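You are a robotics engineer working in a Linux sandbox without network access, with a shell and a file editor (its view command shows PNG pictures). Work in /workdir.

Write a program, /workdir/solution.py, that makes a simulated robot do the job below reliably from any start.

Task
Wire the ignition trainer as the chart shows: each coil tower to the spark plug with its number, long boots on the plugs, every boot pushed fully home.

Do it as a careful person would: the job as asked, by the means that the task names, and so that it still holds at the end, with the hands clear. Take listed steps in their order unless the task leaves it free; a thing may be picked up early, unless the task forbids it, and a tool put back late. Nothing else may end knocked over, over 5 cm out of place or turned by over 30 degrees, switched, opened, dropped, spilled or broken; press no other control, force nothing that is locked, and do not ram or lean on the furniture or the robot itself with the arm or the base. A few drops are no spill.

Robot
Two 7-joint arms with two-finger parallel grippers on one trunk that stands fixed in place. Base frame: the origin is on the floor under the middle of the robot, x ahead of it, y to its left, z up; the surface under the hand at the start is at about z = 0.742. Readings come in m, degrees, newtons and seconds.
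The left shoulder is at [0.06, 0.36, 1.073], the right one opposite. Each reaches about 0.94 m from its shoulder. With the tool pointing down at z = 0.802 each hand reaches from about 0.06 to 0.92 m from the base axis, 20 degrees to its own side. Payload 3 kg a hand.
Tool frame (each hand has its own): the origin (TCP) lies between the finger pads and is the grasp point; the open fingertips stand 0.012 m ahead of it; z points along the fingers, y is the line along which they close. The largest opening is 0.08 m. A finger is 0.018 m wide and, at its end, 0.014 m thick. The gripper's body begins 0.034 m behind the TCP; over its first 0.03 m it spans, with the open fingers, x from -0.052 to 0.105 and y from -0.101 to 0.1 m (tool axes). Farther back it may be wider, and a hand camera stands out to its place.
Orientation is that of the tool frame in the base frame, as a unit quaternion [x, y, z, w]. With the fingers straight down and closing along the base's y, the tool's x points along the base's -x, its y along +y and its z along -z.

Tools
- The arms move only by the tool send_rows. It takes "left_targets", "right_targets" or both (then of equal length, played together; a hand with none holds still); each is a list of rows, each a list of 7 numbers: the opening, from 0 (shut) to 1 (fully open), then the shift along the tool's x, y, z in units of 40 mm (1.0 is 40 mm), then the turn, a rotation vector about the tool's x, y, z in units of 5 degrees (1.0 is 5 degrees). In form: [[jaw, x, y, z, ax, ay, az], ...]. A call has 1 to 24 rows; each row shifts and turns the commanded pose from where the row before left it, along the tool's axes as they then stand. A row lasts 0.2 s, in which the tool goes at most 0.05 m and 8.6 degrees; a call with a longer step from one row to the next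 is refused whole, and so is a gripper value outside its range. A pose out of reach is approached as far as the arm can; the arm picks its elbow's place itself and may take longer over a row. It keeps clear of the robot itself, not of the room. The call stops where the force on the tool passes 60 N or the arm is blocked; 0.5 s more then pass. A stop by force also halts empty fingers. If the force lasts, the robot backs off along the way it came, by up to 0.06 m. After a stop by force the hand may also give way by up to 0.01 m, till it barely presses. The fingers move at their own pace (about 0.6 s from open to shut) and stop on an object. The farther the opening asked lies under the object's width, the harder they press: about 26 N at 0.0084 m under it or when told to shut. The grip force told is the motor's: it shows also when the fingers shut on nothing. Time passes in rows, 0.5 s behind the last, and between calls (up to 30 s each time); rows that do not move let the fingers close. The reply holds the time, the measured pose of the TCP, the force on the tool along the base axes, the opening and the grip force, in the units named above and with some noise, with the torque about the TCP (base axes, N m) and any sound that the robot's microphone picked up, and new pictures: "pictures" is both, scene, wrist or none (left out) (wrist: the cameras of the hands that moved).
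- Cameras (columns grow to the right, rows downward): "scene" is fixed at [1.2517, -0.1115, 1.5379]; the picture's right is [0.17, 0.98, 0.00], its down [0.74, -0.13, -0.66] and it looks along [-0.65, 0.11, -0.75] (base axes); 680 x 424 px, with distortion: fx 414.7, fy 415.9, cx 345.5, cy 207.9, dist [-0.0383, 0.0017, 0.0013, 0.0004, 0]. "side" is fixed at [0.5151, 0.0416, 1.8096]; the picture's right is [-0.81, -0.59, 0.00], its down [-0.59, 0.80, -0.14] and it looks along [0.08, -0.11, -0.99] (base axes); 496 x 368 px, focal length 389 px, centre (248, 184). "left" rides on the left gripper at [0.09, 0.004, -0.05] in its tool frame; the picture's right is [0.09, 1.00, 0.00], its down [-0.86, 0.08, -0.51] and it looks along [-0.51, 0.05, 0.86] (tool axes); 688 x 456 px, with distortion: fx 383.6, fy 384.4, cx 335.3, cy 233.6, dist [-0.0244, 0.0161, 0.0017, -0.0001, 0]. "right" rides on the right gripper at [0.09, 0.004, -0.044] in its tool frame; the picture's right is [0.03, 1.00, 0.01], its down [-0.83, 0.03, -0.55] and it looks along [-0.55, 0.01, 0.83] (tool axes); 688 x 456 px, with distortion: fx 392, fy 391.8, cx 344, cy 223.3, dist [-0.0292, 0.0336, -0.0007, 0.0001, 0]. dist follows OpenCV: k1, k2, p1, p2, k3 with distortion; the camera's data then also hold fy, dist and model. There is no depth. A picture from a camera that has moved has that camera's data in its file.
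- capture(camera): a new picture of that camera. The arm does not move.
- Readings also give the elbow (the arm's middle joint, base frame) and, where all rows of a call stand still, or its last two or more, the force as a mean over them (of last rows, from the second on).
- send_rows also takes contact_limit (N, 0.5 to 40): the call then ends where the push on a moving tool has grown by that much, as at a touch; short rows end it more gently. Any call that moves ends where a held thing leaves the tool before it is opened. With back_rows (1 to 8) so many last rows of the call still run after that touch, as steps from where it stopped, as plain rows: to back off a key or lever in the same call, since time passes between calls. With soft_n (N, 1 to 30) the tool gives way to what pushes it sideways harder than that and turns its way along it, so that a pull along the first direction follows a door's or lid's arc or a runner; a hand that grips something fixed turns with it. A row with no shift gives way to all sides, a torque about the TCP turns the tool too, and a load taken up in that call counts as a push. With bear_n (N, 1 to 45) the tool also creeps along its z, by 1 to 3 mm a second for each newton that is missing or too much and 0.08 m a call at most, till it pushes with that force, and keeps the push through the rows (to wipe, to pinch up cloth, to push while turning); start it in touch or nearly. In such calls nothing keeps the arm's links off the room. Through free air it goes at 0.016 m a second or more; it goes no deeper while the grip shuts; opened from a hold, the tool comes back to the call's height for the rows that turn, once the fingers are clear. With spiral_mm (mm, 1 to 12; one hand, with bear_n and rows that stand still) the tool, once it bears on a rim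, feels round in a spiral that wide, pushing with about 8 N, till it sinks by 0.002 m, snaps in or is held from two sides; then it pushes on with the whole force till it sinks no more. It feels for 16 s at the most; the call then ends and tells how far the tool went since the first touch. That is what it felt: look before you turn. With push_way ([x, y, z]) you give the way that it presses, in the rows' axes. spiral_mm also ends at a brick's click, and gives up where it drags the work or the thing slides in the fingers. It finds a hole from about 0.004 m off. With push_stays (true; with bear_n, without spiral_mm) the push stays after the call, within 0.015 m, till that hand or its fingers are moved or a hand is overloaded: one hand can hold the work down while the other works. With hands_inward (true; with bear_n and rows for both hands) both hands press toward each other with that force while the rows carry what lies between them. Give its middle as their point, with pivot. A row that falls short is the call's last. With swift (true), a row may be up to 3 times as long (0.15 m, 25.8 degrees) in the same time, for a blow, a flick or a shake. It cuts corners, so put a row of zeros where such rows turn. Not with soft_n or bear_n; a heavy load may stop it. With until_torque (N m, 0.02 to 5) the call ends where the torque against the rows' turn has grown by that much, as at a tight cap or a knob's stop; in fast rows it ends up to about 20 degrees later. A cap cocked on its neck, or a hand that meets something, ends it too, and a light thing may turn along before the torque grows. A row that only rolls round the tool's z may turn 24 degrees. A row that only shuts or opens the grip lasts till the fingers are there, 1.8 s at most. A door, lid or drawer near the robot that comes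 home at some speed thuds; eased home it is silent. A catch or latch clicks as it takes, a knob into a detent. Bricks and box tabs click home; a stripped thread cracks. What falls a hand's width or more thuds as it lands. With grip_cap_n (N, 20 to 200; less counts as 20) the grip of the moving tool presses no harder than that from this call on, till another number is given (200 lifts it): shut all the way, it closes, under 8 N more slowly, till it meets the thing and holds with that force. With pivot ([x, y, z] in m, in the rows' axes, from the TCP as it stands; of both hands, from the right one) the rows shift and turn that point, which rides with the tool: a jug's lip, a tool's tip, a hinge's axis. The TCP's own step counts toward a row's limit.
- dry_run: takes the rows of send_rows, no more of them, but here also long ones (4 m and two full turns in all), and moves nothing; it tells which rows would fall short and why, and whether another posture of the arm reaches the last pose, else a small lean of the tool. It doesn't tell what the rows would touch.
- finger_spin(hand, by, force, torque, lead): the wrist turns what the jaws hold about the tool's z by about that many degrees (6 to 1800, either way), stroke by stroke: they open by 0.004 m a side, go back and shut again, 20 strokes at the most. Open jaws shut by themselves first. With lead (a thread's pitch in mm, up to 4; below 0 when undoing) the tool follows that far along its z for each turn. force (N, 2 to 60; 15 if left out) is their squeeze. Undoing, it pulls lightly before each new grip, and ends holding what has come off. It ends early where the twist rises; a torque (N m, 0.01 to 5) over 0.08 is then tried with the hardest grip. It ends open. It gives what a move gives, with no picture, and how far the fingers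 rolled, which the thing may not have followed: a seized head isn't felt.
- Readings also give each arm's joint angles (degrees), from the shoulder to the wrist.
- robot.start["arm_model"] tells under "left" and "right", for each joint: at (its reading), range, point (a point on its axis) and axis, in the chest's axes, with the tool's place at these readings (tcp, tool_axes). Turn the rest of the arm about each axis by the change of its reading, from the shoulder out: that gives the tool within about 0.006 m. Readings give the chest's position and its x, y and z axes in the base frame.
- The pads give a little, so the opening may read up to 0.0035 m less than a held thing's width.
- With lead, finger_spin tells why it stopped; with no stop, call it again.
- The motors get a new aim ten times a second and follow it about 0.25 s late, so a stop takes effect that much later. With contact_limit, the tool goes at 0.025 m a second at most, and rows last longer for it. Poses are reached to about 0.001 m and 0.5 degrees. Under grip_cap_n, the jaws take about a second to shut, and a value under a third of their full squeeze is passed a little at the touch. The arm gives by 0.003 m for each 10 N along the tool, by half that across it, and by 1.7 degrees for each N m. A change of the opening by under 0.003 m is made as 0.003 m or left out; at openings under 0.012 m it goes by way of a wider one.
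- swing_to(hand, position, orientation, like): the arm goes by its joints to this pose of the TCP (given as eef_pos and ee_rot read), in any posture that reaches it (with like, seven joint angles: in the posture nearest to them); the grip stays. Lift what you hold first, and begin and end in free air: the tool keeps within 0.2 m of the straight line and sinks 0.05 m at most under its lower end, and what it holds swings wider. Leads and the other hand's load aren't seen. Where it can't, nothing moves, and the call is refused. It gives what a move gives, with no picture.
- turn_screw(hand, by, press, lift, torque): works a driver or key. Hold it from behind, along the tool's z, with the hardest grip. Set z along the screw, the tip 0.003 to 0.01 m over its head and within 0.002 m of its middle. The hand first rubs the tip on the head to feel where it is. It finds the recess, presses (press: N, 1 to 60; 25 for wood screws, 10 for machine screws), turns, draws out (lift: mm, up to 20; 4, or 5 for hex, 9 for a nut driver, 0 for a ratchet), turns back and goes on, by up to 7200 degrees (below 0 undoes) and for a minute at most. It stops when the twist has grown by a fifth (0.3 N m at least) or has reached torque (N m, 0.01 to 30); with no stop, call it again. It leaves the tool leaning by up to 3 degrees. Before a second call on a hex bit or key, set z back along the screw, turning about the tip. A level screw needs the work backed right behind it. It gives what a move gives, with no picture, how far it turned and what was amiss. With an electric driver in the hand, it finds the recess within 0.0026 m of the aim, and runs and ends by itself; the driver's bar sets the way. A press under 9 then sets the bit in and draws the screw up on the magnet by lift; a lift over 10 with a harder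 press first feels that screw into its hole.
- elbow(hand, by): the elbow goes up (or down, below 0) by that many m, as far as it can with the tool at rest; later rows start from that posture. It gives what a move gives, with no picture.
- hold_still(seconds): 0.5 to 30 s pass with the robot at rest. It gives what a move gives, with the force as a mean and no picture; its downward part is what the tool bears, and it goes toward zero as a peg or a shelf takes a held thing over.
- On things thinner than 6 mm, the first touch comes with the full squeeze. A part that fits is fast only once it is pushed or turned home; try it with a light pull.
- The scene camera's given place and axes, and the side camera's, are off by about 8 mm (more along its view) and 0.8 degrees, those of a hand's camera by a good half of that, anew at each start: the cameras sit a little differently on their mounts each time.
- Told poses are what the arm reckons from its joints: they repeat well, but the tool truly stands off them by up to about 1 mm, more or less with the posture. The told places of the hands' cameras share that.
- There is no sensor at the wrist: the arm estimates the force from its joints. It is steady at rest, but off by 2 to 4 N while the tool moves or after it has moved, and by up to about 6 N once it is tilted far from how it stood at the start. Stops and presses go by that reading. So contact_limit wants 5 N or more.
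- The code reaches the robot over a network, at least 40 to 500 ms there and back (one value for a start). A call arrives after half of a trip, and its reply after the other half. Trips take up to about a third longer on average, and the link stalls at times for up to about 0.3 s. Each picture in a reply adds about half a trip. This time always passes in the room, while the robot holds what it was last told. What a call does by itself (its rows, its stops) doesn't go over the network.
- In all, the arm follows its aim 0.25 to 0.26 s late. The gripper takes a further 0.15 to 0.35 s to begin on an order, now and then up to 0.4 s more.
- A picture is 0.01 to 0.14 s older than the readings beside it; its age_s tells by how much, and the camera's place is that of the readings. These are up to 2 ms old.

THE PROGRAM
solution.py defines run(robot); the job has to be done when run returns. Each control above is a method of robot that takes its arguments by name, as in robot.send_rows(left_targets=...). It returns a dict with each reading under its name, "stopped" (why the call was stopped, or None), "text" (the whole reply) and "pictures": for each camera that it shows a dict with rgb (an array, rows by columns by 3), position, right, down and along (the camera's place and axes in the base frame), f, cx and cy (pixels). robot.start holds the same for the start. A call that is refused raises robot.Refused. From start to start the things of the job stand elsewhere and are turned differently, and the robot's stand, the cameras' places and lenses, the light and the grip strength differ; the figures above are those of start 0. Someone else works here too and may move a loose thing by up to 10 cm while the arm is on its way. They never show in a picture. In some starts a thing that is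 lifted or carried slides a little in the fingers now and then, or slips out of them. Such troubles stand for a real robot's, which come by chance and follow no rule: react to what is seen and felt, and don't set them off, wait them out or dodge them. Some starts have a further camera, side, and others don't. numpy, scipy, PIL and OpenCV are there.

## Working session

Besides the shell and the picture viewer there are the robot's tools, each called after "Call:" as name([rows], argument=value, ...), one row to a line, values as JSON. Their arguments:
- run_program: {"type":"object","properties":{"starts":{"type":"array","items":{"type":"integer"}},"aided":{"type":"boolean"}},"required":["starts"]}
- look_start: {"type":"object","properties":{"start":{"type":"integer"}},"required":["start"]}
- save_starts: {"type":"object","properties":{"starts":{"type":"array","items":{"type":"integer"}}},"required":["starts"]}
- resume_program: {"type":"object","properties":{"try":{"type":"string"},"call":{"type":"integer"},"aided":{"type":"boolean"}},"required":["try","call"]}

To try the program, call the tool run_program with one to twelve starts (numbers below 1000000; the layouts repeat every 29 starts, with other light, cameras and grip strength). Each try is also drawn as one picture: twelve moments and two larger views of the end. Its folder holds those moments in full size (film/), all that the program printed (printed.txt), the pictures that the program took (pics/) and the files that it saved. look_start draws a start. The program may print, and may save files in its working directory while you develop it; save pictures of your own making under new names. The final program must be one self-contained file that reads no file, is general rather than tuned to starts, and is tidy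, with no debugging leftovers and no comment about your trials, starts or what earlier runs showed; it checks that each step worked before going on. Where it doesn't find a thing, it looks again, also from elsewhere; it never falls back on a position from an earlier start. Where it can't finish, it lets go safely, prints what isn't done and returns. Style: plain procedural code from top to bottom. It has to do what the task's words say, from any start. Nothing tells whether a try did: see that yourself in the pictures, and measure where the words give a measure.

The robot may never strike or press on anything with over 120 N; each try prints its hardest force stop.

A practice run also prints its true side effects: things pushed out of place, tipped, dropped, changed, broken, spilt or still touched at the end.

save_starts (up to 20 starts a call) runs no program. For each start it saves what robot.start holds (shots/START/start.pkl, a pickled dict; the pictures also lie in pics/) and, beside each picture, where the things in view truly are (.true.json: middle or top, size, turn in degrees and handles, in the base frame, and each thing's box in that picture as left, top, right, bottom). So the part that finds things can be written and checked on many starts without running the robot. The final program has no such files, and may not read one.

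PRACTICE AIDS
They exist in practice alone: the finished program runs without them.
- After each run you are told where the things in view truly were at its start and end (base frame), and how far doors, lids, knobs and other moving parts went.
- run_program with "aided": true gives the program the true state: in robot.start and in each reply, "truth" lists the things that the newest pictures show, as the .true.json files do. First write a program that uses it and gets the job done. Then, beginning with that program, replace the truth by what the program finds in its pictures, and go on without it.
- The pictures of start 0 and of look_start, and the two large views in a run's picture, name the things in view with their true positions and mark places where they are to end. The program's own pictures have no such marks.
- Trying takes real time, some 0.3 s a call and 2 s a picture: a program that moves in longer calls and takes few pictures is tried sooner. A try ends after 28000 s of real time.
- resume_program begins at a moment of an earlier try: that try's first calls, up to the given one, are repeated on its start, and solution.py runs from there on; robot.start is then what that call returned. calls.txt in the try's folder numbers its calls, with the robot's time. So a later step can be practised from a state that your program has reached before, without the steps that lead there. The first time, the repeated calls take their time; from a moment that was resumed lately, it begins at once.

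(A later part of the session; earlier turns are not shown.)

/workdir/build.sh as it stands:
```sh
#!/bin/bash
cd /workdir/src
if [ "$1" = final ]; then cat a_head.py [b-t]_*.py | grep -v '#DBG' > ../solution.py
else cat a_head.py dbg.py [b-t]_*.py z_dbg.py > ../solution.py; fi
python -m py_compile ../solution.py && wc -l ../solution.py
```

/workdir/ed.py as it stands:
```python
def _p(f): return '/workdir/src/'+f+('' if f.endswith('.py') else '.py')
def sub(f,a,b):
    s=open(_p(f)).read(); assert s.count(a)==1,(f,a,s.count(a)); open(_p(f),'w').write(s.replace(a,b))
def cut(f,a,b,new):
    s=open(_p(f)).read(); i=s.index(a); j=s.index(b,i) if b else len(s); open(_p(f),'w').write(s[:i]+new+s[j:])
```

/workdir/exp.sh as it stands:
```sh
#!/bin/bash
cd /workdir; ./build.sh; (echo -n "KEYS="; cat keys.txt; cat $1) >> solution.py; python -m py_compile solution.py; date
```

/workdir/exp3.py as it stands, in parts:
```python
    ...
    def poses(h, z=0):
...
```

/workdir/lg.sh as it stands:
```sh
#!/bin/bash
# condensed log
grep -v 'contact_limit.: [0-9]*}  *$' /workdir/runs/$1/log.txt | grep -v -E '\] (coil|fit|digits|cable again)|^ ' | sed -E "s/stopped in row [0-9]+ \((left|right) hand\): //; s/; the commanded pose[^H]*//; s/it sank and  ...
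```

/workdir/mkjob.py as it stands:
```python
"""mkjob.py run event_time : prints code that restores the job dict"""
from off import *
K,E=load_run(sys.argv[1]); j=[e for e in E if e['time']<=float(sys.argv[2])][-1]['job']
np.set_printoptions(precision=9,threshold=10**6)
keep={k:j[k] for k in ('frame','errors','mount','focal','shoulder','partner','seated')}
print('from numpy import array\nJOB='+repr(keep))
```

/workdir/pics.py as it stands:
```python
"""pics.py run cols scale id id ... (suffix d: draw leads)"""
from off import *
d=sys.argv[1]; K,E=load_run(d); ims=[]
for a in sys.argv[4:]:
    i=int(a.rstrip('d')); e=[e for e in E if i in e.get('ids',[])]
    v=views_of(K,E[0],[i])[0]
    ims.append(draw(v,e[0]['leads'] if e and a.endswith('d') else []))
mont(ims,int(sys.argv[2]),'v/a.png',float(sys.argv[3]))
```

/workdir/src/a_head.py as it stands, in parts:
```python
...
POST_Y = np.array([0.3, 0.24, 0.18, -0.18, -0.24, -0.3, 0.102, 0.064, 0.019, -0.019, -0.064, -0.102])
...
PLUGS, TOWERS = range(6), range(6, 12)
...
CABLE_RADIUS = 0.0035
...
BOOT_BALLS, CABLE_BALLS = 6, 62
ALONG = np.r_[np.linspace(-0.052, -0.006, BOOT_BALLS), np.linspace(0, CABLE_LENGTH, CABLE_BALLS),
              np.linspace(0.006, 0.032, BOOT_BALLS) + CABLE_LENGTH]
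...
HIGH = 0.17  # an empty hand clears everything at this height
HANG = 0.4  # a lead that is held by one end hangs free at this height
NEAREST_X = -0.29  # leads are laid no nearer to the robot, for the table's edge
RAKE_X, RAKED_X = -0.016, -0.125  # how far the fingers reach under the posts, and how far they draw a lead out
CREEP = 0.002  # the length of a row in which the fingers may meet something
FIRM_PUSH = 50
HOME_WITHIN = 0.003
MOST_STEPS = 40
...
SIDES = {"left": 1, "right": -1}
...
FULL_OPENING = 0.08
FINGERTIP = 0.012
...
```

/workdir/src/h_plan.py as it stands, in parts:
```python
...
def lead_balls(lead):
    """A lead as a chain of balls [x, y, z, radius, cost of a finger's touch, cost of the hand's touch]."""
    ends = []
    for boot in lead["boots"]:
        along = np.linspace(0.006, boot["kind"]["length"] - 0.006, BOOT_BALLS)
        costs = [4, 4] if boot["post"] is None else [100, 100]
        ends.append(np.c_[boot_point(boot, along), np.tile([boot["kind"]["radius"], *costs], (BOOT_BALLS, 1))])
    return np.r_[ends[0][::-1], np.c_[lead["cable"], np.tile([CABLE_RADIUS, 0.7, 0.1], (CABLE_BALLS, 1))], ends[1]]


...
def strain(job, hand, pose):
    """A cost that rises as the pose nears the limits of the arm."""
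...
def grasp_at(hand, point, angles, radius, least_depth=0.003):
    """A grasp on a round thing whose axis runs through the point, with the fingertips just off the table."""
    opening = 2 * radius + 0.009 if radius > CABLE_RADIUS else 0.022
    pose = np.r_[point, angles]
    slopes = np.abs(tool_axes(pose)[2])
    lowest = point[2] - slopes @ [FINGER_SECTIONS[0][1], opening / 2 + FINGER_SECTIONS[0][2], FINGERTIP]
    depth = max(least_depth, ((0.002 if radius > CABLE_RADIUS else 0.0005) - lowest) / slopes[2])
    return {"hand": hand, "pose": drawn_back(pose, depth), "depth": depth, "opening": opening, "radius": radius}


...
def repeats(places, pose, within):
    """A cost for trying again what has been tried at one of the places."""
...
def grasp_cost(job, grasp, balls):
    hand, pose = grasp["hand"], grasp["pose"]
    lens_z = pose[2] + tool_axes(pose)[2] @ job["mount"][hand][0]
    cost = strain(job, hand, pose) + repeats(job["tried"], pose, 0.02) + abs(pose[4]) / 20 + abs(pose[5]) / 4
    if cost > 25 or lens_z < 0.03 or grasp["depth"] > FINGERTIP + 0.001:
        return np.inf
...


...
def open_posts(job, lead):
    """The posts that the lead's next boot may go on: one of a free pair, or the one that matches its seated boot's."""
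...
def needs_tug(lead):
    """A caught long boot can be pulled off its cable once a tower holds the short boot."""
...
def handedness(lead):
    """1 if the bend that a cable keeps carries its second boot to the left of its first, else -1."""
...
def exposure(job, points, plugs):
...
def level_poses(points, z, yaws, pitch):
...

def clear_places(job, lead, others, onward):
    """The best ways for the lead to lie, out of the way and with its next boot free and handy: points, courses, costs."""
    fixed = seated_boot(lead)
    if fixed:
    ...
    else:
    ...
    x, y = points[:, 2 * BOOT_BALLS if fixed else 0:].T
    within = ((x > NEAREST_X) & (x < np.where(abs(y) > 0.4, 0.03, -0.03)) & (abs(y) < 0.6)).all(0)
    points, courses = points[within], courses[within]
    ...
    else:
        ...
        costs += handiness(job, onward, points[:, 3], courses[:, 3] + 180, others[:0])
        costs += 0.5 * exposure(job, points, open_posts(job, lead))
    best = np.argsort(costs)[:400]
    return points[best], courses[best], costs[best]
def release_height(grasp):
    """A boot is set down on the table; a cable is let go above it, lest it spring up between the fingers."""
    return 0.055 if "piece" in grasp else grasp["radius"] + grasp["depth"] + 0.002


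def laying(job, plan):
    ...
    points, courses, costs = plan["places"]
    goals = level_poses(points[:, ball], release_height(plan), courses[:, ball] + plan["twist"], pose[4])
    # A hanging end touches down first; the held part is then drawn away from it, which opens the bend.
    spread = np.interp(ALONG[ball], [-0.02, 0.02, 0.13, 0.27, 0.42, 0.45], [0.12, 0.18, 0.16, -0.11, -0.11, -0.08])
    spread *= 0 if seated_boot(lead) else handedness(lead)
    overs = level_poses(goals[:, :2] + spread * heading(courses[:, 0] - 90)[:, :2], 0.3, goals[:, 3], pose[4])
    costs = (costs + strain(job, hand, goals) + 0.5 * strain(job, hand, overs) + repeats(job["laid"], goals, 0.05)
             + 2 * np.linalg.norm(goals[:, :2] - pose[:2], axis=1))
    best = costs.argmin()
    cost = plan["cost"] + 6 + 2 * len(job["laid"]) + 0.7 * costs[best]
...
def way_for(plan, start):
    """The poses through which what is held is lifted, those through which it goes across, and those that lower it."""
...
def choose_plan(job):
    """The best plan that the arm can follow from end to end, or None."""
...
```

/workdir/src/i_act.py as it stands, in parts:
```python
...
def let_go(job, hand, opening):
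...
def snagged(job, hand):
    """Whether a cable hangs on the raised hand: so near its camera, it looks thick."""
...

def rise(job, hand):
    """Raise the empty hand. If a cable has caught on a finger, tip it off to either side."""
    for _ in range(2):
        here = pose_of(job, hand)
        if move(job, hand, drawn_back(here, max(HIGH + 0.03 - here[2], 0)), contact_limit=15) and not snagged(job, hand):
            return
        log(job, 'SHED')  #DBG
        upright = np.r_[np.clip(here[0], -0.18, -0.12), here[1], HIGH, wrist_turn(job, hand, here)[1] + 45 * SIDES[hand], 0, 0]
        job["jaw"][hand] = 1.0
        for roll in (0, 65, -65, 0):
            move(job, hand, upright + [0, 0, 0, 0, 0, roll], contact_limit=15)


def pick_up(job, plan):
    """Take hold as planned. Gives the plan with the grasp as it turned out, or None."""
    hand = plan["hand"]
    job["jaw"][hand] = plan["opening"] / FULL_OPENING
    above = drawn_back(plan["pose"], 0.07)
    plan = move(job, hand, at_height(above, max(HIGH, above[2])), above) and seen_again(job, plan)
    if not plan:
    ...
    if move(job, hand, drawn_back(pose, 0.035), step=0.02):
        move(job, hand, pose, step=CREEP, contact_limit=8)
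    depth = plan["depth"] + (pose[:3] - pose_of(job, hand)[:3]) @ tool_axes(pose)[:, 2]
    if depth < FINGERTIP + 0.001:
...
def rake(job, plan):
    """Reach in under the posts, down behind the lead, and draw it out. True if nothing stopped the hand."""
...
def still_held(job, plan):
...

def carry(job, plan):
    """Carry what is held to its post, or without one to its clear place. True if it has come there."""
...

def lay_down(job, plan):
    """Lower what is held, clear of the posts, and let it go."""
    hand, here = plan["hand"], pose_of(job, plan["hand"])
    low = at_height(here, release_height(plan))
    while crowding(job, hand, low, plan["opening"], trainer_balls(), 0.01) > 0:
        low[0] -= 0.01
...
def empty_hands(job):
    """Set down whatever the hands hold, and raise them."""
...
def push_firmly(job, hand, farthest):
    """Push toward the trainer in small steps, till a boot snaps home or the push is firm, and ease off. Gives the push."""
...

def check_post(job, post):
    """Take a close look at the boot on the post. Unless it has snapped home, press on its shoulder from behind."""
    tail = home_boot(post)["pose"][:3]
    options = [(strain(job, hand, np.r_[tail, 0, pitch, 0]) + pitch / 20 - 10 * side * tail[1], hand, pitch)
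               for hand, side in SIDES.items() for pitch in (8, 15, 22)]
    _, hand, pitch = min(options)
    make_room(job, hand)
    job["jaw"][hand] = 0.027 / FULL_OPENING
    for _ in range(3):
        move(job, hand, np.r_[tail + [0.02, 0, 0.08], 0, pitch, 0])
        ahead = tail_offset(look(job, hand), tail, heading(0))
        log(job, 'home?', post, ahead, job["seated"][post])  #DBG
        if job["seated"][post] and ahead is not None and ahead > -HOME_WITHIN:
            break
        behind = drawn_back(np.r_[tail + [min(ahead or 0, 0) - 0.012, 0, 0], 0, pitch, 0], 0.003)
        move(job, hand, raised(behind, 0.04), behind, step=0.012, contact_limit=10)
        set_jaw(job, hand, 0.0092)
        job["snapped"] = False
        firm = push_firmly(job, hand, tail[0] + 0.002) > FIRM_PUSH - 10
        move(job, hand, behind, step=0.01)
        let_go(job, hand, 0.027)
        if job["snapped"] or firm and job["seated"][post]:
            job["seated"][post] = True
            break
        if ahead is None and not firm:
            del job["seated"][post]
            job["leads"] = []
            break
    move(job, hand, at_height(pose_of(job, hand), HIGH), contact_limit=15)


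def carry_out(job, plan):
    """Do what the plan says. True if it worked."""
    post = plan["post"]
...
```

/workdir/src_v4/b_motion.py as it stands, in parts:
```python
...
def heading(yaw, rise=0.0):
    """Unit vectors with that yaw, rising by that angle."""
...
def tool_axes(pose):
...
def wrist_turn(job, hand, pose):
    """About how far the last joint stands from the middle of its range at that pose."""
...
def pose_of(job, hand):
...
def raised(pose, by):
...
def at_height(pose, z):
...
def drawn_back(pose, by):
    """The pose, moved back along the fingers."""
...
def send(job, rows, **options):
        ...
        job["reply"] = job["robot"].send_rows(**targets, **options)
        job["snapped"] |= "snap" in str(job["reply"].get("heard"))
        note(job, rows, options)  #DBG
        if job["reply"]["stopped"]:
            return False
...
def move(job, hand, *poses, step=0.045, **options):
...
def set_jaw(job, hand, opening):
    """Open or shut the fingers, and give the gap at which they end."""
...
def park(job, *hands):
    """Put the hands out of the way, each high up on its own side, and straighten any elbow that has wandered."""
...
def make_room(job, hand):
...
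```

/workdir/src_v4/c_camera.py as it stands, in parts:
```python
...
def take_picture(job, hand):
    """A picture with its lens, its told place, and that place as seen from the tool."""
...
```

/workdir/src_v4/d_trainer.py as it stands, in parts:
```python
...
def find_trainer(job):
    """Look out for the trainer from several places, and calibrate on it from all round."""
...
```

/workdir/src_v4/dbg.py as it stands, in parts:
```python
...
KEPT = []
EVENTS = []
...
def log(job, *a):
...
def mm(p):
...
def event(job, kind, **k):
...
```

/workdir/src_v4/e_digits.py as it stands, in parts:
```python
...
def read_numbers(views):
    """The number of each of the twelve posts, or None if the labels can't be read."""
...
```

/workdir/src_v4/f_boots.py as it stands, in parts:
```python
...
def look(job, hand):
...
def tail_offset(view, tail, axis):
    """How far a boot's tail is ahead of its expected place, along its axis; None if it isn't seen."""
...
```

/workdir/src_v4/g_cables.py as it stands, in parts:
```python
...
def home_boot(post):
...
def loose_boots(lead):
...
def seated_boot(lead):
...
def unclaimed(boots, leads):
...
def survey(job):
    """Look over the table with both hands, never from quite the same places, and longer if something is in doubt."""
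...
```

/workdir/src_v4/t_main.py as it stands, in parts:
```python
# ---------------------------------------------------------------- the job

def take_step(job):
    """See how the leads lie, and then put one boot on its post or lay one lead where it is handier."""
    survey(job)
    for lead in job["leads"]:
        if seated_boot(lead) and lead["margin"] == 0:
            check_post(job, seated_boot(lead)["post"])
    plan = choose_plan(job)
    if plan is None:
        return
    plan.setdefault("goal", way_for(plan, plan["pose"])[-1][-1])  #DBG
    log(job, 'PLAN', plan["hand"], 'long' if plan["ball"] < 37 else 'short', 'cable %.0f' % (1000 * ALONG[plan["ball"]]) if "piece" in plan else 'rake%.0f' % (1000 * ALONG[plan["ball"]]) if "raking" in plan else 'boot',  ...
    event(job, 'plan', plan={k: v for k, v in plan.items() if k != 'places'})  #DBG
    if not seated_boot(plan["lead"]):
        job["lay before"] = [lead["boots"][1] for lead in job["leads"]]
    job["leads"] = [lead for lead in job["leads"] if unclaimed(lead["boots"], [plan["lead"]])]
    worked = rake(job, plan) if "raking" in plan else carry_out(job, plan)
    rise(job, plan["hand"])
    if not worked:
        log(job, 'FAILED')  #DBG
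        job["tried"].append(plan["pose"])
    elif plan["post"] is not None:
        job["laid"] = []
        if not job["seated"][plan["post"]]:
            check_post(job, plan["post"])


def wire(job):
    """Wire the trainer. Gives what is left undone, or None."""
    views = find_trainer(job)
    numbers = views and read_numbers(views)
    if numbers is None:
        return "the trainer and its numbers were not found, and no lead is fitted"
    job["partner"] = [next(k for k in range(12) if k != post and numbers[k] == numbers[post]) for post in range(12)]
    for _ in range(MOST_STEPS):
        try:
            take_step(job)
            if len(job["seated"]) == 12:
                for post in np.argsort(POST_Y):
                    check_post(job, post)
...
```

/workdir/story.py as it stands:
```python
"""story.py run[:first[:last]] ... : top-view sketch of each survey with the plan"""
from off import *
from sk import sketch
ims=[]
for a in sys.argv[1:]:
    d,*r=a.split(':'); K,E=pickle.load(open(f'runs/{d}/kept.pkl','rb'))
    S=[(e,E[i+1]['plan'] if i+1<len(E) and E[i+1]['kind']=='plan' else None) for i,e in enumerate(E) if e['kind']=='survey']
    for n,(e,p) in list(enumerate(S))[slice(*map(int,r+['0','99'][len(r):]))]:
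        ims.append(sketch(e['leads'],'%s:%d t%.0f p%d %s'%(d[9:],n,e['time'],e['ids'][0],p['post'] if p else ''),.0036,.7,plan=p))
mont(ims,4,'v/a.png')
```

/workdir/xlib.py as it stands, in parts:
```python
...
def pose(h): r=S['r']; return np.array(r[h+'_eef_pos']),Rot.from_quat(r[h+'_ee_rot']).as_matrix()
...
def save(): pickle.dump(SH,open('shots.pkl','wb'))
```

```bash
cd /workdir && python - <<'E'
from ed import *
# --- landings
sub('h_plan','''    spread = np.interp(ALONG[ball], [-0.02, 0.02, 0.13, 0.27, 0.42, 0.45], [0.12, 0.18, 0.16, -0.11, -0.11, -0.08])
    spread *= 0 if seated_boot(lead) else handedness(lead)
    overs = level_poses(goals[:, :2] + spread * heading(courses[:, 0] - 90)[:, :2], 0.3, goals[:, 3], pose[4])
    costs = (costs + strain(job, hand, goals) + 0.5 * strain(job, hand, overs) + repeats(job["laid"], goals, 0.05)
             + 2 * np.linalg.norm(goals[:, :2] - pose[:2], axis=1))
''','''    aside = np.interp(ALONG[ball], [-0.02, 0.02, 0.13, 0.27, 0.42, 0.45], [0.12, 0.18, 0.16, -0.11, -0.11, -0.08])
    back = np.interp(ALONG[ball], [0.14, 0.19, 0.25, 0.31], [0, 0.21, 0.21, 0])
    spread = aside * handedness(lead) * heading(courses[:, 0] - 90) - back * heading(courses[:, 0])
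    overs = level_poses(goals[:, :2] + (0 if seated_boot(lead) else spread[:, :2]), 0.3, goals[:, 3], goals[:, 4])
    costs = (costs + strain(job, hand, goals) + 0.5 * strain(job, hand, overs) + repeats(job["laid"], goals, 0.05)
             + 2 * np.linalg.norm(goals[:, :2] - pose[:2], axis=1) + 100 * near_edge(overs))
''')
sub('h_plan','''    goals = level_poses(points[:, ball], release_height(plan), courses[:, ball] + plan["twist"], pose[4])
''','''    goals = level_poses(points[:, ball], release_height(plan), courses[:, ball] + plan["twist"], low_pitch(pose))
''')
sub('h_plan','''    return 0.055 if "piece" in grasp else grasp["radius"] + grasp["depth"] + 0.002
''','''    return 0.055 if "piece" in grasp else max(grasp["radius"] + grasp["depth"] + 0.002, FINGERTIP + 0.007)


def low_pitch(pose):
    """The nearest pitch to the pose's at which the hand can go down to the table."""
    return np.clip(pose[4], -33, 15)
''')
sub('h_plan','''def clear_places(job, lead, others, onward):''','''def near_edge(points):
    """How far the points reach into the table's margin."""
    return np.maximum(np.maximum(NEAREST_X + 0.05 - points[..., 0], abs(points[..., 1]) - FARTHEST_Y + 0.02), 0)


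def clear_places(job, lead, others, onward):''')
sub('h_plan','(abs(y) < 0.6)).all(0)','(abs(y) < FARTHEST_Y)).all(0)')
sub('h_plan','''        costs += 0.5 * exposure(job, points, open_posts(job, lead))
''','''        costs += 0.5 * exposure(job, points, open_posts(job, lead)) + 20 * near_edge(points).max(1)
''')
sub('a_head','''NEAREST_X = -0.29  # leads are laid no nearer to the robot, for the table's edge''','''NEAREST_X, FARTHEST_Y = -0.29, 0.6  # leads are laid within these bounds, for the table's edges''')
# --- clearances
sub('h_plan','(0.002 if radius > CABLE_RADIUS else 0.0005)','(0.002 if radius > CABLE_RADIUS else 0.001)')
sub('h_plan','''    lens_z = pose[2] + tool_axes(pose)[2] @ job["mount"][hand][0]
''','''    lens_z, heel_z = pose[2] + np.array([job["mount"][hand][0], [-0.052, 0, -0.034]]) @ tool_axes(pose)[2]
''')
sub('h_plan','if cost > 25 or lens_z < 0.03 or grasp','if cost > 25 or lens_z < 0.03 or heel_z < 0.007 or grasp')
sub('h_plan','''    return np.r_[ends[0][::-1], np.c_[lead["cable"], np.tile([CABLE_RADIUS, 0.7, 0.1], (CABLE_BALLS, 1))], ends[1]]
''','''    costs = [0.7, 0.1] if loose_boots(lead) else [0.7, 0.25]
    return np.r_[ends[0][::-1], np.c_[lead["cable"], np.tile([CABLE_RADIUS, *costs], (CABLE_BALLS, 1))], ends[1]]
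''')
sub('i_act','''        move(job, hand, pose, step=CREEP, contact_limit=8)
    depth''','''        move(job, hand, *(drawn_back(pose, left) for left in np.linspace(0.003, 0, 7)), step=CREEP, contact_limit=8)
    depth''')
sub('i_act','''    low = at_height(here, release_height(plan))
''','''    low = np.r_[here[:2], release_height(plan), here[3], low_pitch(here), 0]
''')
# --- rising
cut('i_act','def rise(job, hand):','def pick_up(job, plan):','''def rise(job, hand):
    """Raise the empty hand. If a cable has caught on it, tip that off sideways or over the camera."""
    here = pose_of(job, hand)
    free = move(job, hand, drawn_back(here, max(HIGH + 0.03 - here[2], 0)), contact_limit=15)
    for limit, tilt in itertools.product((15, 25, 40), [(0, 65), (60, 0), (0, -65)]):
        if free and not snagged(job, hand):
            return
        log(job, 'SHED', tilt)  #DBG
        here = pose_of(job, hand)
        upright = np.r_[np.clip(here[0], -0.18, -0.12), here[1], 0.3, wrist_turn(job, hand, here)[1] + 45 * SIDES[hand], 0, 0]
        tipped = np.r_[upright[:4], tilt]
        job["jaw"][hand] = 1.0
        move(job, hand, at_height(tipped, HIGH), contact_limit=15)
        free = move(job, hand, tipped, upright, contact_limit=limit)
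    if not free:
        raise RuntimeError(f"a cable holds the {hand} hand fast")


''')
# --- tug
cut('i_act','def carry(job, plan):','def lay_down(job, plan):','''def tug(job, hand, poses):
    """Pull through the poses, and on again after each stop, no harder than a firm push. True if the hand got through."""
    through = move(job, hand, *poses, contact_limit=30)
    for _ in range(4):
        spare = np.clip(FIRM_PUSH - np.linalg.norm(job["reply"][hand + "_force"]), 5, 40)
        through = through or move(job, hand, poses[-1], contact_limit=float(spare))
    return through


def carry(job, plan):
    """Carry what is held to its post, or without one to its clear place. True if it has come there."""
    hand = plan["hand"]
    up, across, down = way_for(plan, pose_of(job, hand))
    pace = {"contact_limit": 15} if seated_boot(plan["lead"]) else {"step": 0.02}
    lifted = tug(job, hand, up) if needs_tug(plan["lead"]) else move(job, hand, *up, contact_limit=15)
    if lifted and still_held(job, plan) and move(job, hand, *across, **pace):
        move(job, hand, *down, contact_limit=12)
    return still_held(job, plan) and np.linalg.norm(pose_of(job, hand)[:3] - down[-1][:3]) < 0.03


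''')
# --- checking
cut('i_act','def check_post(job, post):','def carry_out(job, plan):','''def check_post(job, post):
    """Take a close look at the boot on the post. Unless it has snapped home and still is, press on its tail."""
    tail = home_boot(post)["pose"][:3]
    options = [(strain(job, hand, np.r_[tail, 0, pitch, 0]) + pitch / 20 - 10 * side * tail[1], hand, pitch)
               for hand, side in SIDES.items() for pitch in (8, 15, 22)]
    _, hand, pitch = min(options)
    make_room(job, hand)
    # First the fingers slide along the cable; then they grip it, so that the boot can't wedge them open.
    for opening in (0.0092, 0, 0):
        job["jaw"][hand] = 0.027 / FULL_OPENING
        move(job, hand, np.r_[tail + [0.02, 0, 0.08], 0, pitch, 0])
        ahead = tail_offset(look(job, hand), tail, heading(0))
        log(job, 'home?', post, ahead, job["seated"][post])  #DBG
        if job["seated"][post] and ahead is not None and ahead > -HOME_WITHIN:
            break
        behind = drawn_back(np.r_[tail + [min(ahead or 0, 0) - 0.012, 0, 0], 0, pitch, 0], 0.003)
        move(job, hand, raised(behind, 0.04), behind, step=0.012, contact_limit=10)
        set_jaw(job, hand, opening)
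        job["snapped"] = False
        push = push_firmly(job, hand, tail[0] + 0.002)
        let_go(job, hand, 0.027)
        rise(job, hand)
        if job["snapped"] or push > FIRM_PUSH - 10 and job["seated"][post]:
            job["seated"][post] = True
            break
        if ahead is None and push < 15:
            del job["seated"][post]
            job["leads"] = []
            break
    move(job, hand, at_height(pose_of(job, hand), HIGH), contact_limit=15)


''')
sub('a_head','HOME_WITHIN = 0.003','HOME_WITHIN = 0.005  # a boot that has snapped home can look this much short of it, as it tilts')
sub('b_motion','''        job["snapped"] |= "snap" in str(job["reply"].get("heard"))
''','''        job["snapped"] |= "snap" in str(job["reply"].get("heard"))
        job["popped"] |= "pop" in str(job["reply"].get("heard"))
''')
open('src/t_main.py','w').write('''# ---------------------------------------------------------------- the job

def take_step(job):
    """See how the leads lie; put one boot on its post, or lay one lead where it is handier. False if neither can be tried."""
    survey(job)
    for lead in job["leads"]:
        if seated_boot(lead) and lead["margin"] == 0:
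            check_post(job, seated_boot(lead)["post"])
    plan = choose_plan(job)
    if plan is None:
        return False
    plan.setdefault("goal", way_for(plan, plan["pose"])[-1][-1])  #DBG
    log(job, 'PLAN', plan["hand"], 'long' if plan["ball"] < 37 else 'short', 'cable %.0f' % (1000 * ALONG[plan["ball"]]) if "piece" in plan else 'rake%.0f' % (1000 * ALONG[plan["ball"]]) if "raking" in plan else 'boot', 'post', plan["post"], 'cost %.1f' % plan["cost"], mm(plan["pose"]), '->', mm(plan["goal"]), np.round(plan["parts"], 1))  #DBG
    event(job, 'plan', plan={k: v for k, v in plan.items() if k != 'places'})  #DBG
    if not seated_boot(plan["lead"]):
        job["lay before"] = [lead["boots"][1] for lead in job["leads"]]
    job["leads"] = [lead for lead in job["leads"] if unclaimed(lead["boots"], [plan["lead"]])]
    worked = rake(job, plan) if "raking" in plan else carry_out(job, plan)
    rise(job, plan["hand"])
    if not worked:
        log(job, 'FAILED')  #DBG
        job["tried"].append(plan["pose"])
    elif plan["post"] is not None:
        job["laid"] = []
        if not job["seated"][plan["post"]]:
            check_post(job, plan["post"])
    return True


def check_all_posts(job):
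    job["popped"] = False
    for post in sorted(job["seated"], key=lambda each: POST_Y[each]):
        check_post(job, post)


def wire(job):
    """Take steps till all boots are on. They are checked at the end, and whenever one is heard to come off."""
    idle = 0
    for _ in range(MOST_STEPS):
        try:
            idle = 0 if take_step(job) else idle + 1
            if job["popped"] or len(job["seated"]) == 12:
                check_all_posts(job)
        except job["robot"].Refused:
            log(job, 'REFUSED', traceback.format_exc())  #DBG
            empty_hands(job)
        if len(job["seated"]) == 12 and not job["popped"] or idle == 5:
            break
    park(job, *SIDES)


def run(robot):
    start = robot.start
    job = {"robot": robot, "reply": start, "jaw": {hand: 1.0 for hand in SIDES}, "random": np.random.default_rng(0),
           "shoulder": {hand: np.add(start["chest position"], start["arm_model"][hand]["point"][0]) for hand in SIDES},
           "snapped": False, "popped": False, "seated": {}, "leads": [], "lay before": [], "tried": [], "laid": []}
    views = find_trainer(job)
    numbers = views and read_numbers(views)
    if numbers is None:
        print("Not done: the trainer and its numbers were not found, and no lead is fitted.")
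        return
    job["partner"] = [next(k for k in range(12) if k != post and numbers[k] == numbers[post]) for post in range(12)]
    try:
        wire(job)
    except RuntimeError as trouble:
        print("Stopped:", trouble)
    undone = [f"{'plug' if post in PLUGS else 'tower'} {numbers[post]}" for post in range(12) if not job["seated"].get(post)]
    print("Not done: no boot has snapped home on " + ", ".join(undone) if undone else "All six leads are fitted.")
    print('time %.0f plans %d failed %d pics %d' % (job['reply']['time'], sum(e['kind'] == 'plan' for e in EVENTS), len(job["tried"]), len(KEPT)))  #DBG
''')
E
./build.sh; python y7.py 029_start46:0,1 029_start37:0,16 023_start34:20 023_start44:0 023_start45:0 029_start33:0 029_start30:3,16 023_start40:1 023_start32:1
```

```text
1411 ../solution.py
029_start46 0 0.2s 4.9s 0.0s l b36 lNone >None -16.5 [  7.2 -31.6   2.8] (18.8 359.5 71.1 -35 0 0) (-151.0 351.2 55.0 199 0 0) || r b3 l0 >5 9.1 [ 0.3 -4. ]
029_start46 1 0.2s 4.4s 0.0s l b22 lNone >None -13.0 [  2.7 -26.5   4. ] (-96.9 165.3 14.9 -45 15 0) (-88.8 550.1 55.0 226 15 0) || r b3 l0 >5 9.2 [ 0.4 -4. ]
029_start37 0 0.0s 4.9s 0.0s l b22 lNone >None -19.1 [  1.9 -28.3   1.9] (-21.4 363.6 13.0 -55 0 0) (-88.8 550.1 55.0 226 0 0) || r b3 l25 >3 -11.9 [  2.6 -17.5]
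029_start37 16 0.1s 0.8s 0.0s r b24 lNone >None 7.8 [ 1.6 -0.3  0.7] (-225.7 -410.7 13.0 115 0 0) (-164.1 -403.9 55.0 695 0 0) || 
023_start34 20 0.0s 0.8s 0.0s l b10 lNone >None 9.8 [ 1.2 -0.1  1. ] (-278.6 284.9 13.0 273 0 0) (-215.1 418.0 55.0 620 0 0) || l b3 l8 >1 17.2 [17.3 -0.1]
023_start44 0 0.1s 4.7s 0.0s l b26 RAKE >None -14.1 [17.3] (-20.5 -18.5 17.0 180 -33 0) (-125.0 -18.5 17.0 180 -33 0) || l b3 l0 >2 11.8 [ 0.4 -1.2]
023_start45 0 0.1s 5.2s 0.0s r b22 lNone >None -18.2 [  1.4 -27.5   2.7] (-124.0 -252.7 13.0 66 0 0) (-63.4 -428.0 55.0 636 0 0) || l b3 l0 >2 -11.3 [  0.8 -21. ]
029_start33 0 0.1s 4.7s 0.0s l b28 lNone >None -12.0 [  7.7 -27.7   2.9] (-32.9 366.7 15.9 88 -30 0) (-141.0 385.5 55.0 290 -30 0) || l b3 l15 >3 -2.0 [  2.1 -16.5]
029_start30 3 0.1s 4.3s 0.0s l b36 lNone >None -6.4 [  6.9 -29.2   1.2] (-127.4 57.7 14.9 -134 -15 0) (-114.0 321.2 55.0 363 -15 0) || l b3 l0 >2 10.5 [ 0.3 -5.5]
029_start30 16 0.0s 0.7s 0.0s r b36 lNone >None 14.3 [ 7.3 -0.   1.4] (-265.5 -418.7 15.9 -7 -30 0) (-58.0 -343.5 55.0 501 -30 0) || 
023_start40 1 0.0s 4.9s 0.0s l b36 lNone >None -12.4 [  5.5 -25.6   2.3] (-104.7 156.2 13.0 3 0 0) (-246.2 537.9 55.0 437 0 0) || l b3 l0 >0 -6.9 [  0.4 -18.2]
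023_start32 1 0.1s 5.2s 0.0s l b14 lNone >None -12.7 [  1.4 -22.    2.7] (-121.2 -19.9 13.0 262 0 0) (-179.9 445.9 55.0 640 0 0) || l b3 l0 >0 -10.0 [  0.3 -14.5]
```

View /workdir/v/a.png

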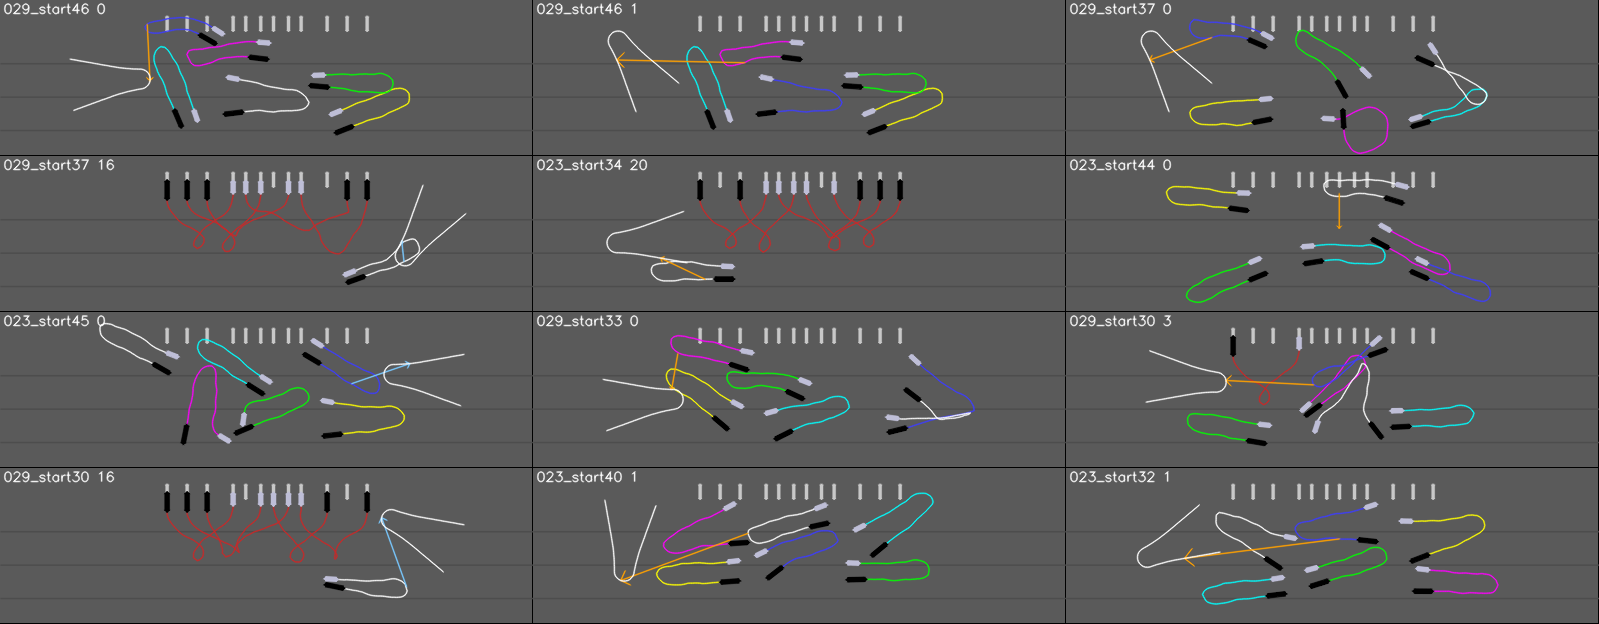

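```bash
cd /workdir && awk '$2>2139 && $2<2152' runs/029_start66/calls.txt | tr '\n' ';'; awk '$2>1733 && $2<1740' runs/029_start30/calls.txt | tr '\n' ';'; (python mkjob.py 029_start66 2140 | sed 's/^JOB=/JOB66=/'; python mkjob.py 029_start30 1735 | sed 's/^JOB=/JOB30=/'; cat <<'E'

_grasps_for = grasps_for
def grasps_for(job, lead, others):
    lo, hi = [(0.19, 0.24), (0.15, 0.19), (0.2, 0.23), (0.24, 0.29)][len(job["laid"]) % 4]
    return [g for g in _grasps_for(job, lead, others) if lo < ALONG[g["ball"]] < hi]
def rakes_for(*a):
    return []
_run0 = _run
def _run(robot):
    global MOST_STEPS
    t = robot.start["time"]
    if t < 1:
        MOST_STEPS = 4
        return _run0(robot)
    job = {"robot": robot, "reply": robot.start, "jaw": {"left": 1.0, "right": 0.027 / 0.08}, "random": np.random.default_rng(0),
           "snapped": False, "popped": False, "seated": {}, "leads": [], "lay before": [], "tried": [], "laid": []}
    if t > 2000:
        job.update(JOB66)
        rise(job, "right")
        take_picture(job, "right")
        print('free', job["popped"])
        survey(job)
    else:
        job.update(JOB30)
        check_post(job, 5)
        job["seated"][7] = False
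        check_post(job, 7)
        park(job, *SIDES)
E
) > exp7.py; ./exp.sh exp7.py
```

```text
926 2139.6 s send_rows;927 2144.3 s send_rows;928 2145.5 s send_rows;929 2148.0 s send_rows;930 2150.8 s send_rows;589 1734.8 s send_rows;590 1735.2 s capture;591 1736.5 s send_rows;592 1739.2 s send_rows;593 1739.6 s capture;1411 ../solution.py
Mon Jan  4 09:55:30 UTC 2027
```

Call:
run_program(starts=[46,33,40])

```text
start 46: the program ran to its end; ended at 319 s after 122 calls; force stops 0; side effects: none; picture: runs/030_start46/film.png
truly, at the start (base frame, m): ignition lead middle [0.417, 0.221, 0.738]; long boot middle [0.294, 0.203, 0.742], turned 141.0 degrees; short boot middle [0.302, 0.15, 0.744], turned 86.0 degrees; ignition lead middle [0.353, -0.089, 0.738]; long boot middle [0.31, 0.035, 0.742], turned -163.0 degrees; short boot middle [0.413, 0.037, 0.744], turned 97.0 degrees; ignition lead middle [0.331, -0.402, 0.738]; long boot middle [0.259, -0.296, 0.742], turned -131.0 degrees; short boot middle [0.309, -0.272, 0.744], turned -173.0 degrees; ignition lead middle [0.573, 0.211, 0.765]; long boot middle [0.531, 0.113, 0.743], turned 138.0 degrees; short boot middle [0.555, 0.081, 0.746], turned 177.0 degrees; ignition lead middle [0.491, 0.078, 0.738]; long boot middle [0.474, -0.04, 0.742], turned -136.0 degrees; short boot middle [0.52, -0.055, 0.744], turned 105.0 degrees; ignition lead middle [0.4, -0.347, 0.74]
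truly, at the end (base frame, m): ignition lead middle [0.421, 0.211, 0.738]; long boot middle [0.295, 0.204, 0.743], turned 99.0 degrees; short boot middle [0.302, 0.15, 0.744], turned 105.0 degrees; ignition lead middle [0.352, -0.088, 0.738]; long boot middle [0.308, 0.035, 0.742], turned -155.0 degrees; short boot middle [0.41, 0.04, 0.744], turned 78.0 degrees; ignition lead middle [0.33, -0.402, 0.738]; long boot middle [0.259, -0.296, 0.742], turned -75.0 degrees; short boot middle [0.309, -0.271, 0.744], turned -159.0 degrees; ignition lead middle [0.427, 0.444, 0.747]; long boot middle [0.47, 0.329, 0.743], turned 18.0 degrees; short boot middle [0.548, 0.38, 0.745], turned 106.0 degrees; ignition lead middle [0.354, 0.328, 0.74]; long boot middle [0.454, 0.4, 0.75], turned -131.0 degrees; short boot middle [0.403, 0.456, 0.745], turned -8.0 degrees; ignition lead middle [0.392, -0.597, 0.738]
Not done: no boot has snapped home on plug 1, plug 3, plug 5, plug 2, plug 4, plug 6, tower 1, tower 4, tower 5, tower 2, tower 3, tower 6
time 319 plans 4 failed 1 pics 46

start 33: the program ran to its end; ended at 345 s after 122 calls; force stops 0; side effects: none; picture: runs/030_start33/film.png
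truly, at the start (base frame, m): ignition lead middle [0.44, 0.296, 0.748]; long boot middle [0.346, 0.209, 0.752], turned -150.0 degrees; short boot middle [0.404, 0.166, 0.753], turned 115.0 degrees; ignition lead middle [0.406, -0.077, 0.748]; long boot middle [0.326, 0.019, 0.752], turned -120.0 degrees; short boot middle [0.39, 0.061, 0.753], turned 127.0 degrees; ignition lead middle [0.412, -0.434, 0.764]; long boot middle [0.368, -0.321, 0.752], turned 18.0 degrees; short boot middle [0.402, -0.304, 0.755], turned 1.0 degrees; ignition lead middle [0.565, 0.283, 0.748]; long boot middle [0.519, 0.169, 0.752], turned -17.0 degrees; short boot middle [0.563, 0.148, 0.753], turned 92.0 degrees; ignition lead middle [0.485, 0.105, 0.748]; long boot middle [0.448, -0.006, 0.752], turned -64.0 degrees; short boot middle [0.49, -0.032, 0.753], turned 81.0 degrees; ignition lead middle [0.475, -0.458, 0.758]
truly, at the end (base frame, m): ignition lead middle [0.398, 0.262, 0.75]; long boot middle [0.344, 0.133, 0.752], turned -6.0 degrees; short boot middle [0.488, 0.147, 0.754], turned 30.0 degrees; ignition lead middle [0.408, -0.076, 0.748]; long boot middle [0.326, 0.019, 0.752], turned 158.0 degrees; short boot middle [0.39, 0.061, 0.754], turned 143.0 degrees; ignition lead middle [0.412, -0.434, 0.764]; long boot middle [0.368, -0.321, 0.752], turned 18.0 degrees; short boot middle [0.402, -0.304, 0.755], turned 1.0 degrees; ignition lead middle [0.511, 0.511, 0.75]; long boot middle [0.385, 0.533, 0.752], turned -81.0 degrees; short boot middle [0.401, 0.413, 0.753], turned -56.0 degrees; ignition lead middle [0.487, -0.125, 0.75]; long boot middle [0.373, -0.174, 0.754], turned -176.0 degrees; short boot middle [0.423, -0.248, 0.754], turned -23.0 degrees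; ignition lead middle [0.475, -0.458, 0.758]
Not done: no boot has snapped home on plug 1, plug 3, plug 5, plug 2, plug 4, plug 6, tower 1, tower 4, tower 5, tower 2, tower 3, tower 6
time 345 plans 4 failed 0 pics 42

start 40: the program ran to its end; ended at 338 s after 124 calls; force stops 0; side effects: none; picture: runs/030_start40/film.png
truly, at the start (base frame, m): ignition lead middle [0.53, 0.306, 0.743]; long boot middle [0.482, 0.193, 0.747], turned -160.0 degrees; short boot middle [0.538, 0.17, 0.748], turned 136.0 degrees; ignition lead middle [0.542, -0.052, 0.743]; long boot middle [0.481, 0.056, 0.747], turned -140.0 degrees; short boot middle [0.544, 0.084, 0.748], turned 130.0 degrees; ignition lead middle [0.414, -0.305, 0.743]; long boot middle [0.412, -0.18, 0.747], turned -161.0 degrees; short boot middle [0.461, -0.18, 0.748], turned 136.0 degrees; ignition lead middle [0.636, 0.27, 0.743]; long boot middle [0.59, 0.143, 0.747], turned -80.0 degrees; short boot middle [0.702, 0.148, 0.748], turned 173.0 degrees; ignition lead middle [0.68, -0.006, 0.743]; long boot middle [0.606, -0.103, 0.747], turned -159.0 degrees; short boot middle [0.643, -0.136, 0.748], turned 74.0 degrees; ignition lead middle [0.574, -0.359, 0.743]
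truly, at the end (base frame, m): ignition lead middle [0.53, 0.306, 0.743]; long boot middle [0.482, 0.193, 0.747], turned -160.0 degrees; short boot middle [0.538, 0.17, 0.748], turned 136.0 degrees; ignition lead middle [0.415, -0.536, 0.747]; long boot middle [0.507, -0.463, 0.748], turned -80.0 degrees; short boot middle [0.547, -0.565, 0.749], turned -132.0 degrees; ignition lead middle [0.414, -0.305, 0.743]; long boot middle [0.411, -0.181, 0.747], turned -12.0 degrees; short boot middle [0.461, -0.18, 0.748], turned 168.0 degrees; ignition lead middle [0.637, 0.514, 0.743]; long boot middle [0.754, 0.458, 0.747], turned -95.0 degrees; short boot middle [0.771, 0.573, 0.749], turned -110.0 degrees; ignition lead middle [0.68, -0.006, 0.743]; long boot middle [0.606, -0.103, 0.747], turned -159.0 degrees; short boot middle [0.643, -0.136, 0.748], turned 74.0 degrees; ignition lead middle [0.433, -0.275, 0.754]
Not done: no boot has snapped home on plug 1, plug 3, plug 5, plug 2, plug 4, plug 6, tower 1, tower 4, tower 5, tower 2, tower 3, tower 6
time 338 plans 4 failed 0 pics 42
```

```bash
cd /workdir && R=$(ls runs | grep -E '^030'); ./pl.sh $R; python y18.py $R; python reloc.py 'not half' $R
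```

```text
== 030_start33
0 t78 Ll k213 c-10.7 1,39,1/-46,15>3,55,6/255,15
1 t149 Ll k156 c0.4 -14,19,1/258,0>-13,-5,6/588,0
2 t222 Ll k213 c12.5 -8,39,1/-40,-15>-19,37,6/357,-15
3 t294 Rs k284 c13.1 -11,-10,1/71,0>-9,-11,6/423,0
== 030_start40
0 t76 Ls k227 c-5.8 -13,40,1/-38,0>-24,55,6/409,0
1 t143 Rl k156 c5.2 -15,-9,1/118,0>-20,-44,6/352,0
2 t214 Rl k213 c1.9 1,-39,1/70,0>-19,-10,6/385,0
3 t291 Rs k284 c13.9 -18,-50,1/-13,0>-18,-56,6/357,0
== 030_start46
0 t88 Ls k227 c-17.4 3,35,8/-46,0>-17,59,6/371,0
1 t154 Ll k156 c-6.9 -11,20,2/246,-30>-22,47,6/686,-30 FAIL
2 t195 Ll k185 c-5.9 -10,22,2/230,-30>-23,32,6/392,-30
3 t270 Rs k227 c4.8 -14,-37,1/42,0>-24,-55,6/311,0
s 213 40:2   plan x -0.25 over -0.23 -> -0.25 (mean -0.20) | y 0.14 over 0.11 -> 0.34 | dev 0.29
s 227 40:0   plan x -0.25 over -0.05 -> -0.26 (mean -0.14) | y 0.59 over 0.45 -> 0.64 | dev 0.09
8 [0.0364 0.0653 0.1027 0.1738]
9
```

View /workdir/v/a.png

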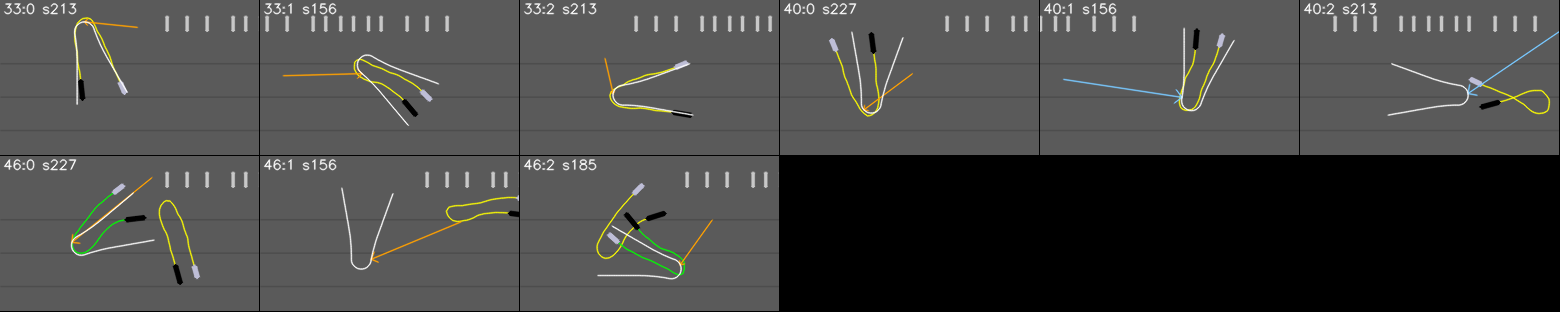

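```bash
cd /workdir && python story.py 030_start40 && cp v/a.png v/b.png; ./lg.sh 030_start40 | awk -F'[][ ]' '($2>=195 && $2<290)' | cut -c1-220; python pics.py 030_start40 3 0.7 29 32 33; python - <<'E'
from PIL import Image
a,b=Image.open('/workdir/v/a.png'),Image.open('/workdir/v/b.png')
c=Image.new('RGB',(max(a.width,b.width),a.height+b.height)); c.paste(b,(0,0)); c.paste(a,(0,b.height)); c.save('/workdir/v/a.png')
E
ls runs/030_start40/film
```

```text
[202 p32] survey 6 =-25,24:0.9 -19,22:0.8 g28 m28 | =-24,-20:0.9 -19,-18:0.8 g27 m27 | =-14,-26:0.9 -8,-20:0.8 g27 m27 | =-6,-3:0.8 -2,-6:0.7 g25 m25 | =-7,52:0.9 -6,63:0.8 g27 m27 | -6,-48:0.9 -5,-56:0.8 g27 m27
[214 p32] PLAN right long cable 213 post None cost 1.9 (8.2 -389.5 13.0 70 0 0) -> (-189.0 -98.8 55.0 385 0 0) [ 8. -19.1 4.3]
[225 p33] shut depth 9.8 (10.9) squeeze 0.8 44.1
[266 p34] snag? 1022 5
[270 p34] swing right [-91.6, -35.5, 41.9, 138.3, 24.3, 71.4, -64.0]
[273 p34] swung right [-42.9, -25.8, 0.0, 139.3, -0.2, 66.3, -43.0]
[279 p40] survey 6 =-25,24:0.9 -19,22:0.8 g28 m28 | =-24,-20:0.7 -19,-18:0.9 g27 m27 | =-6,-3:0.8 -2,-6:0.7 g25 m25 | =-6,52:0.9 -6,63:0.8 g27 m27 | =-5,-48:0.9 -5,-56:0.8 g27 m27 | -22,-19:0.7 -16,-14:0.8 g20 m16
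00_0s.png
01_19s.png
02_39s.png
03_58s.png
04_103s.png
05_116s.png
06_143s.png
07_172s.png
08_214s.png
09_257s.png
10_318s.png
11_338s.png
```

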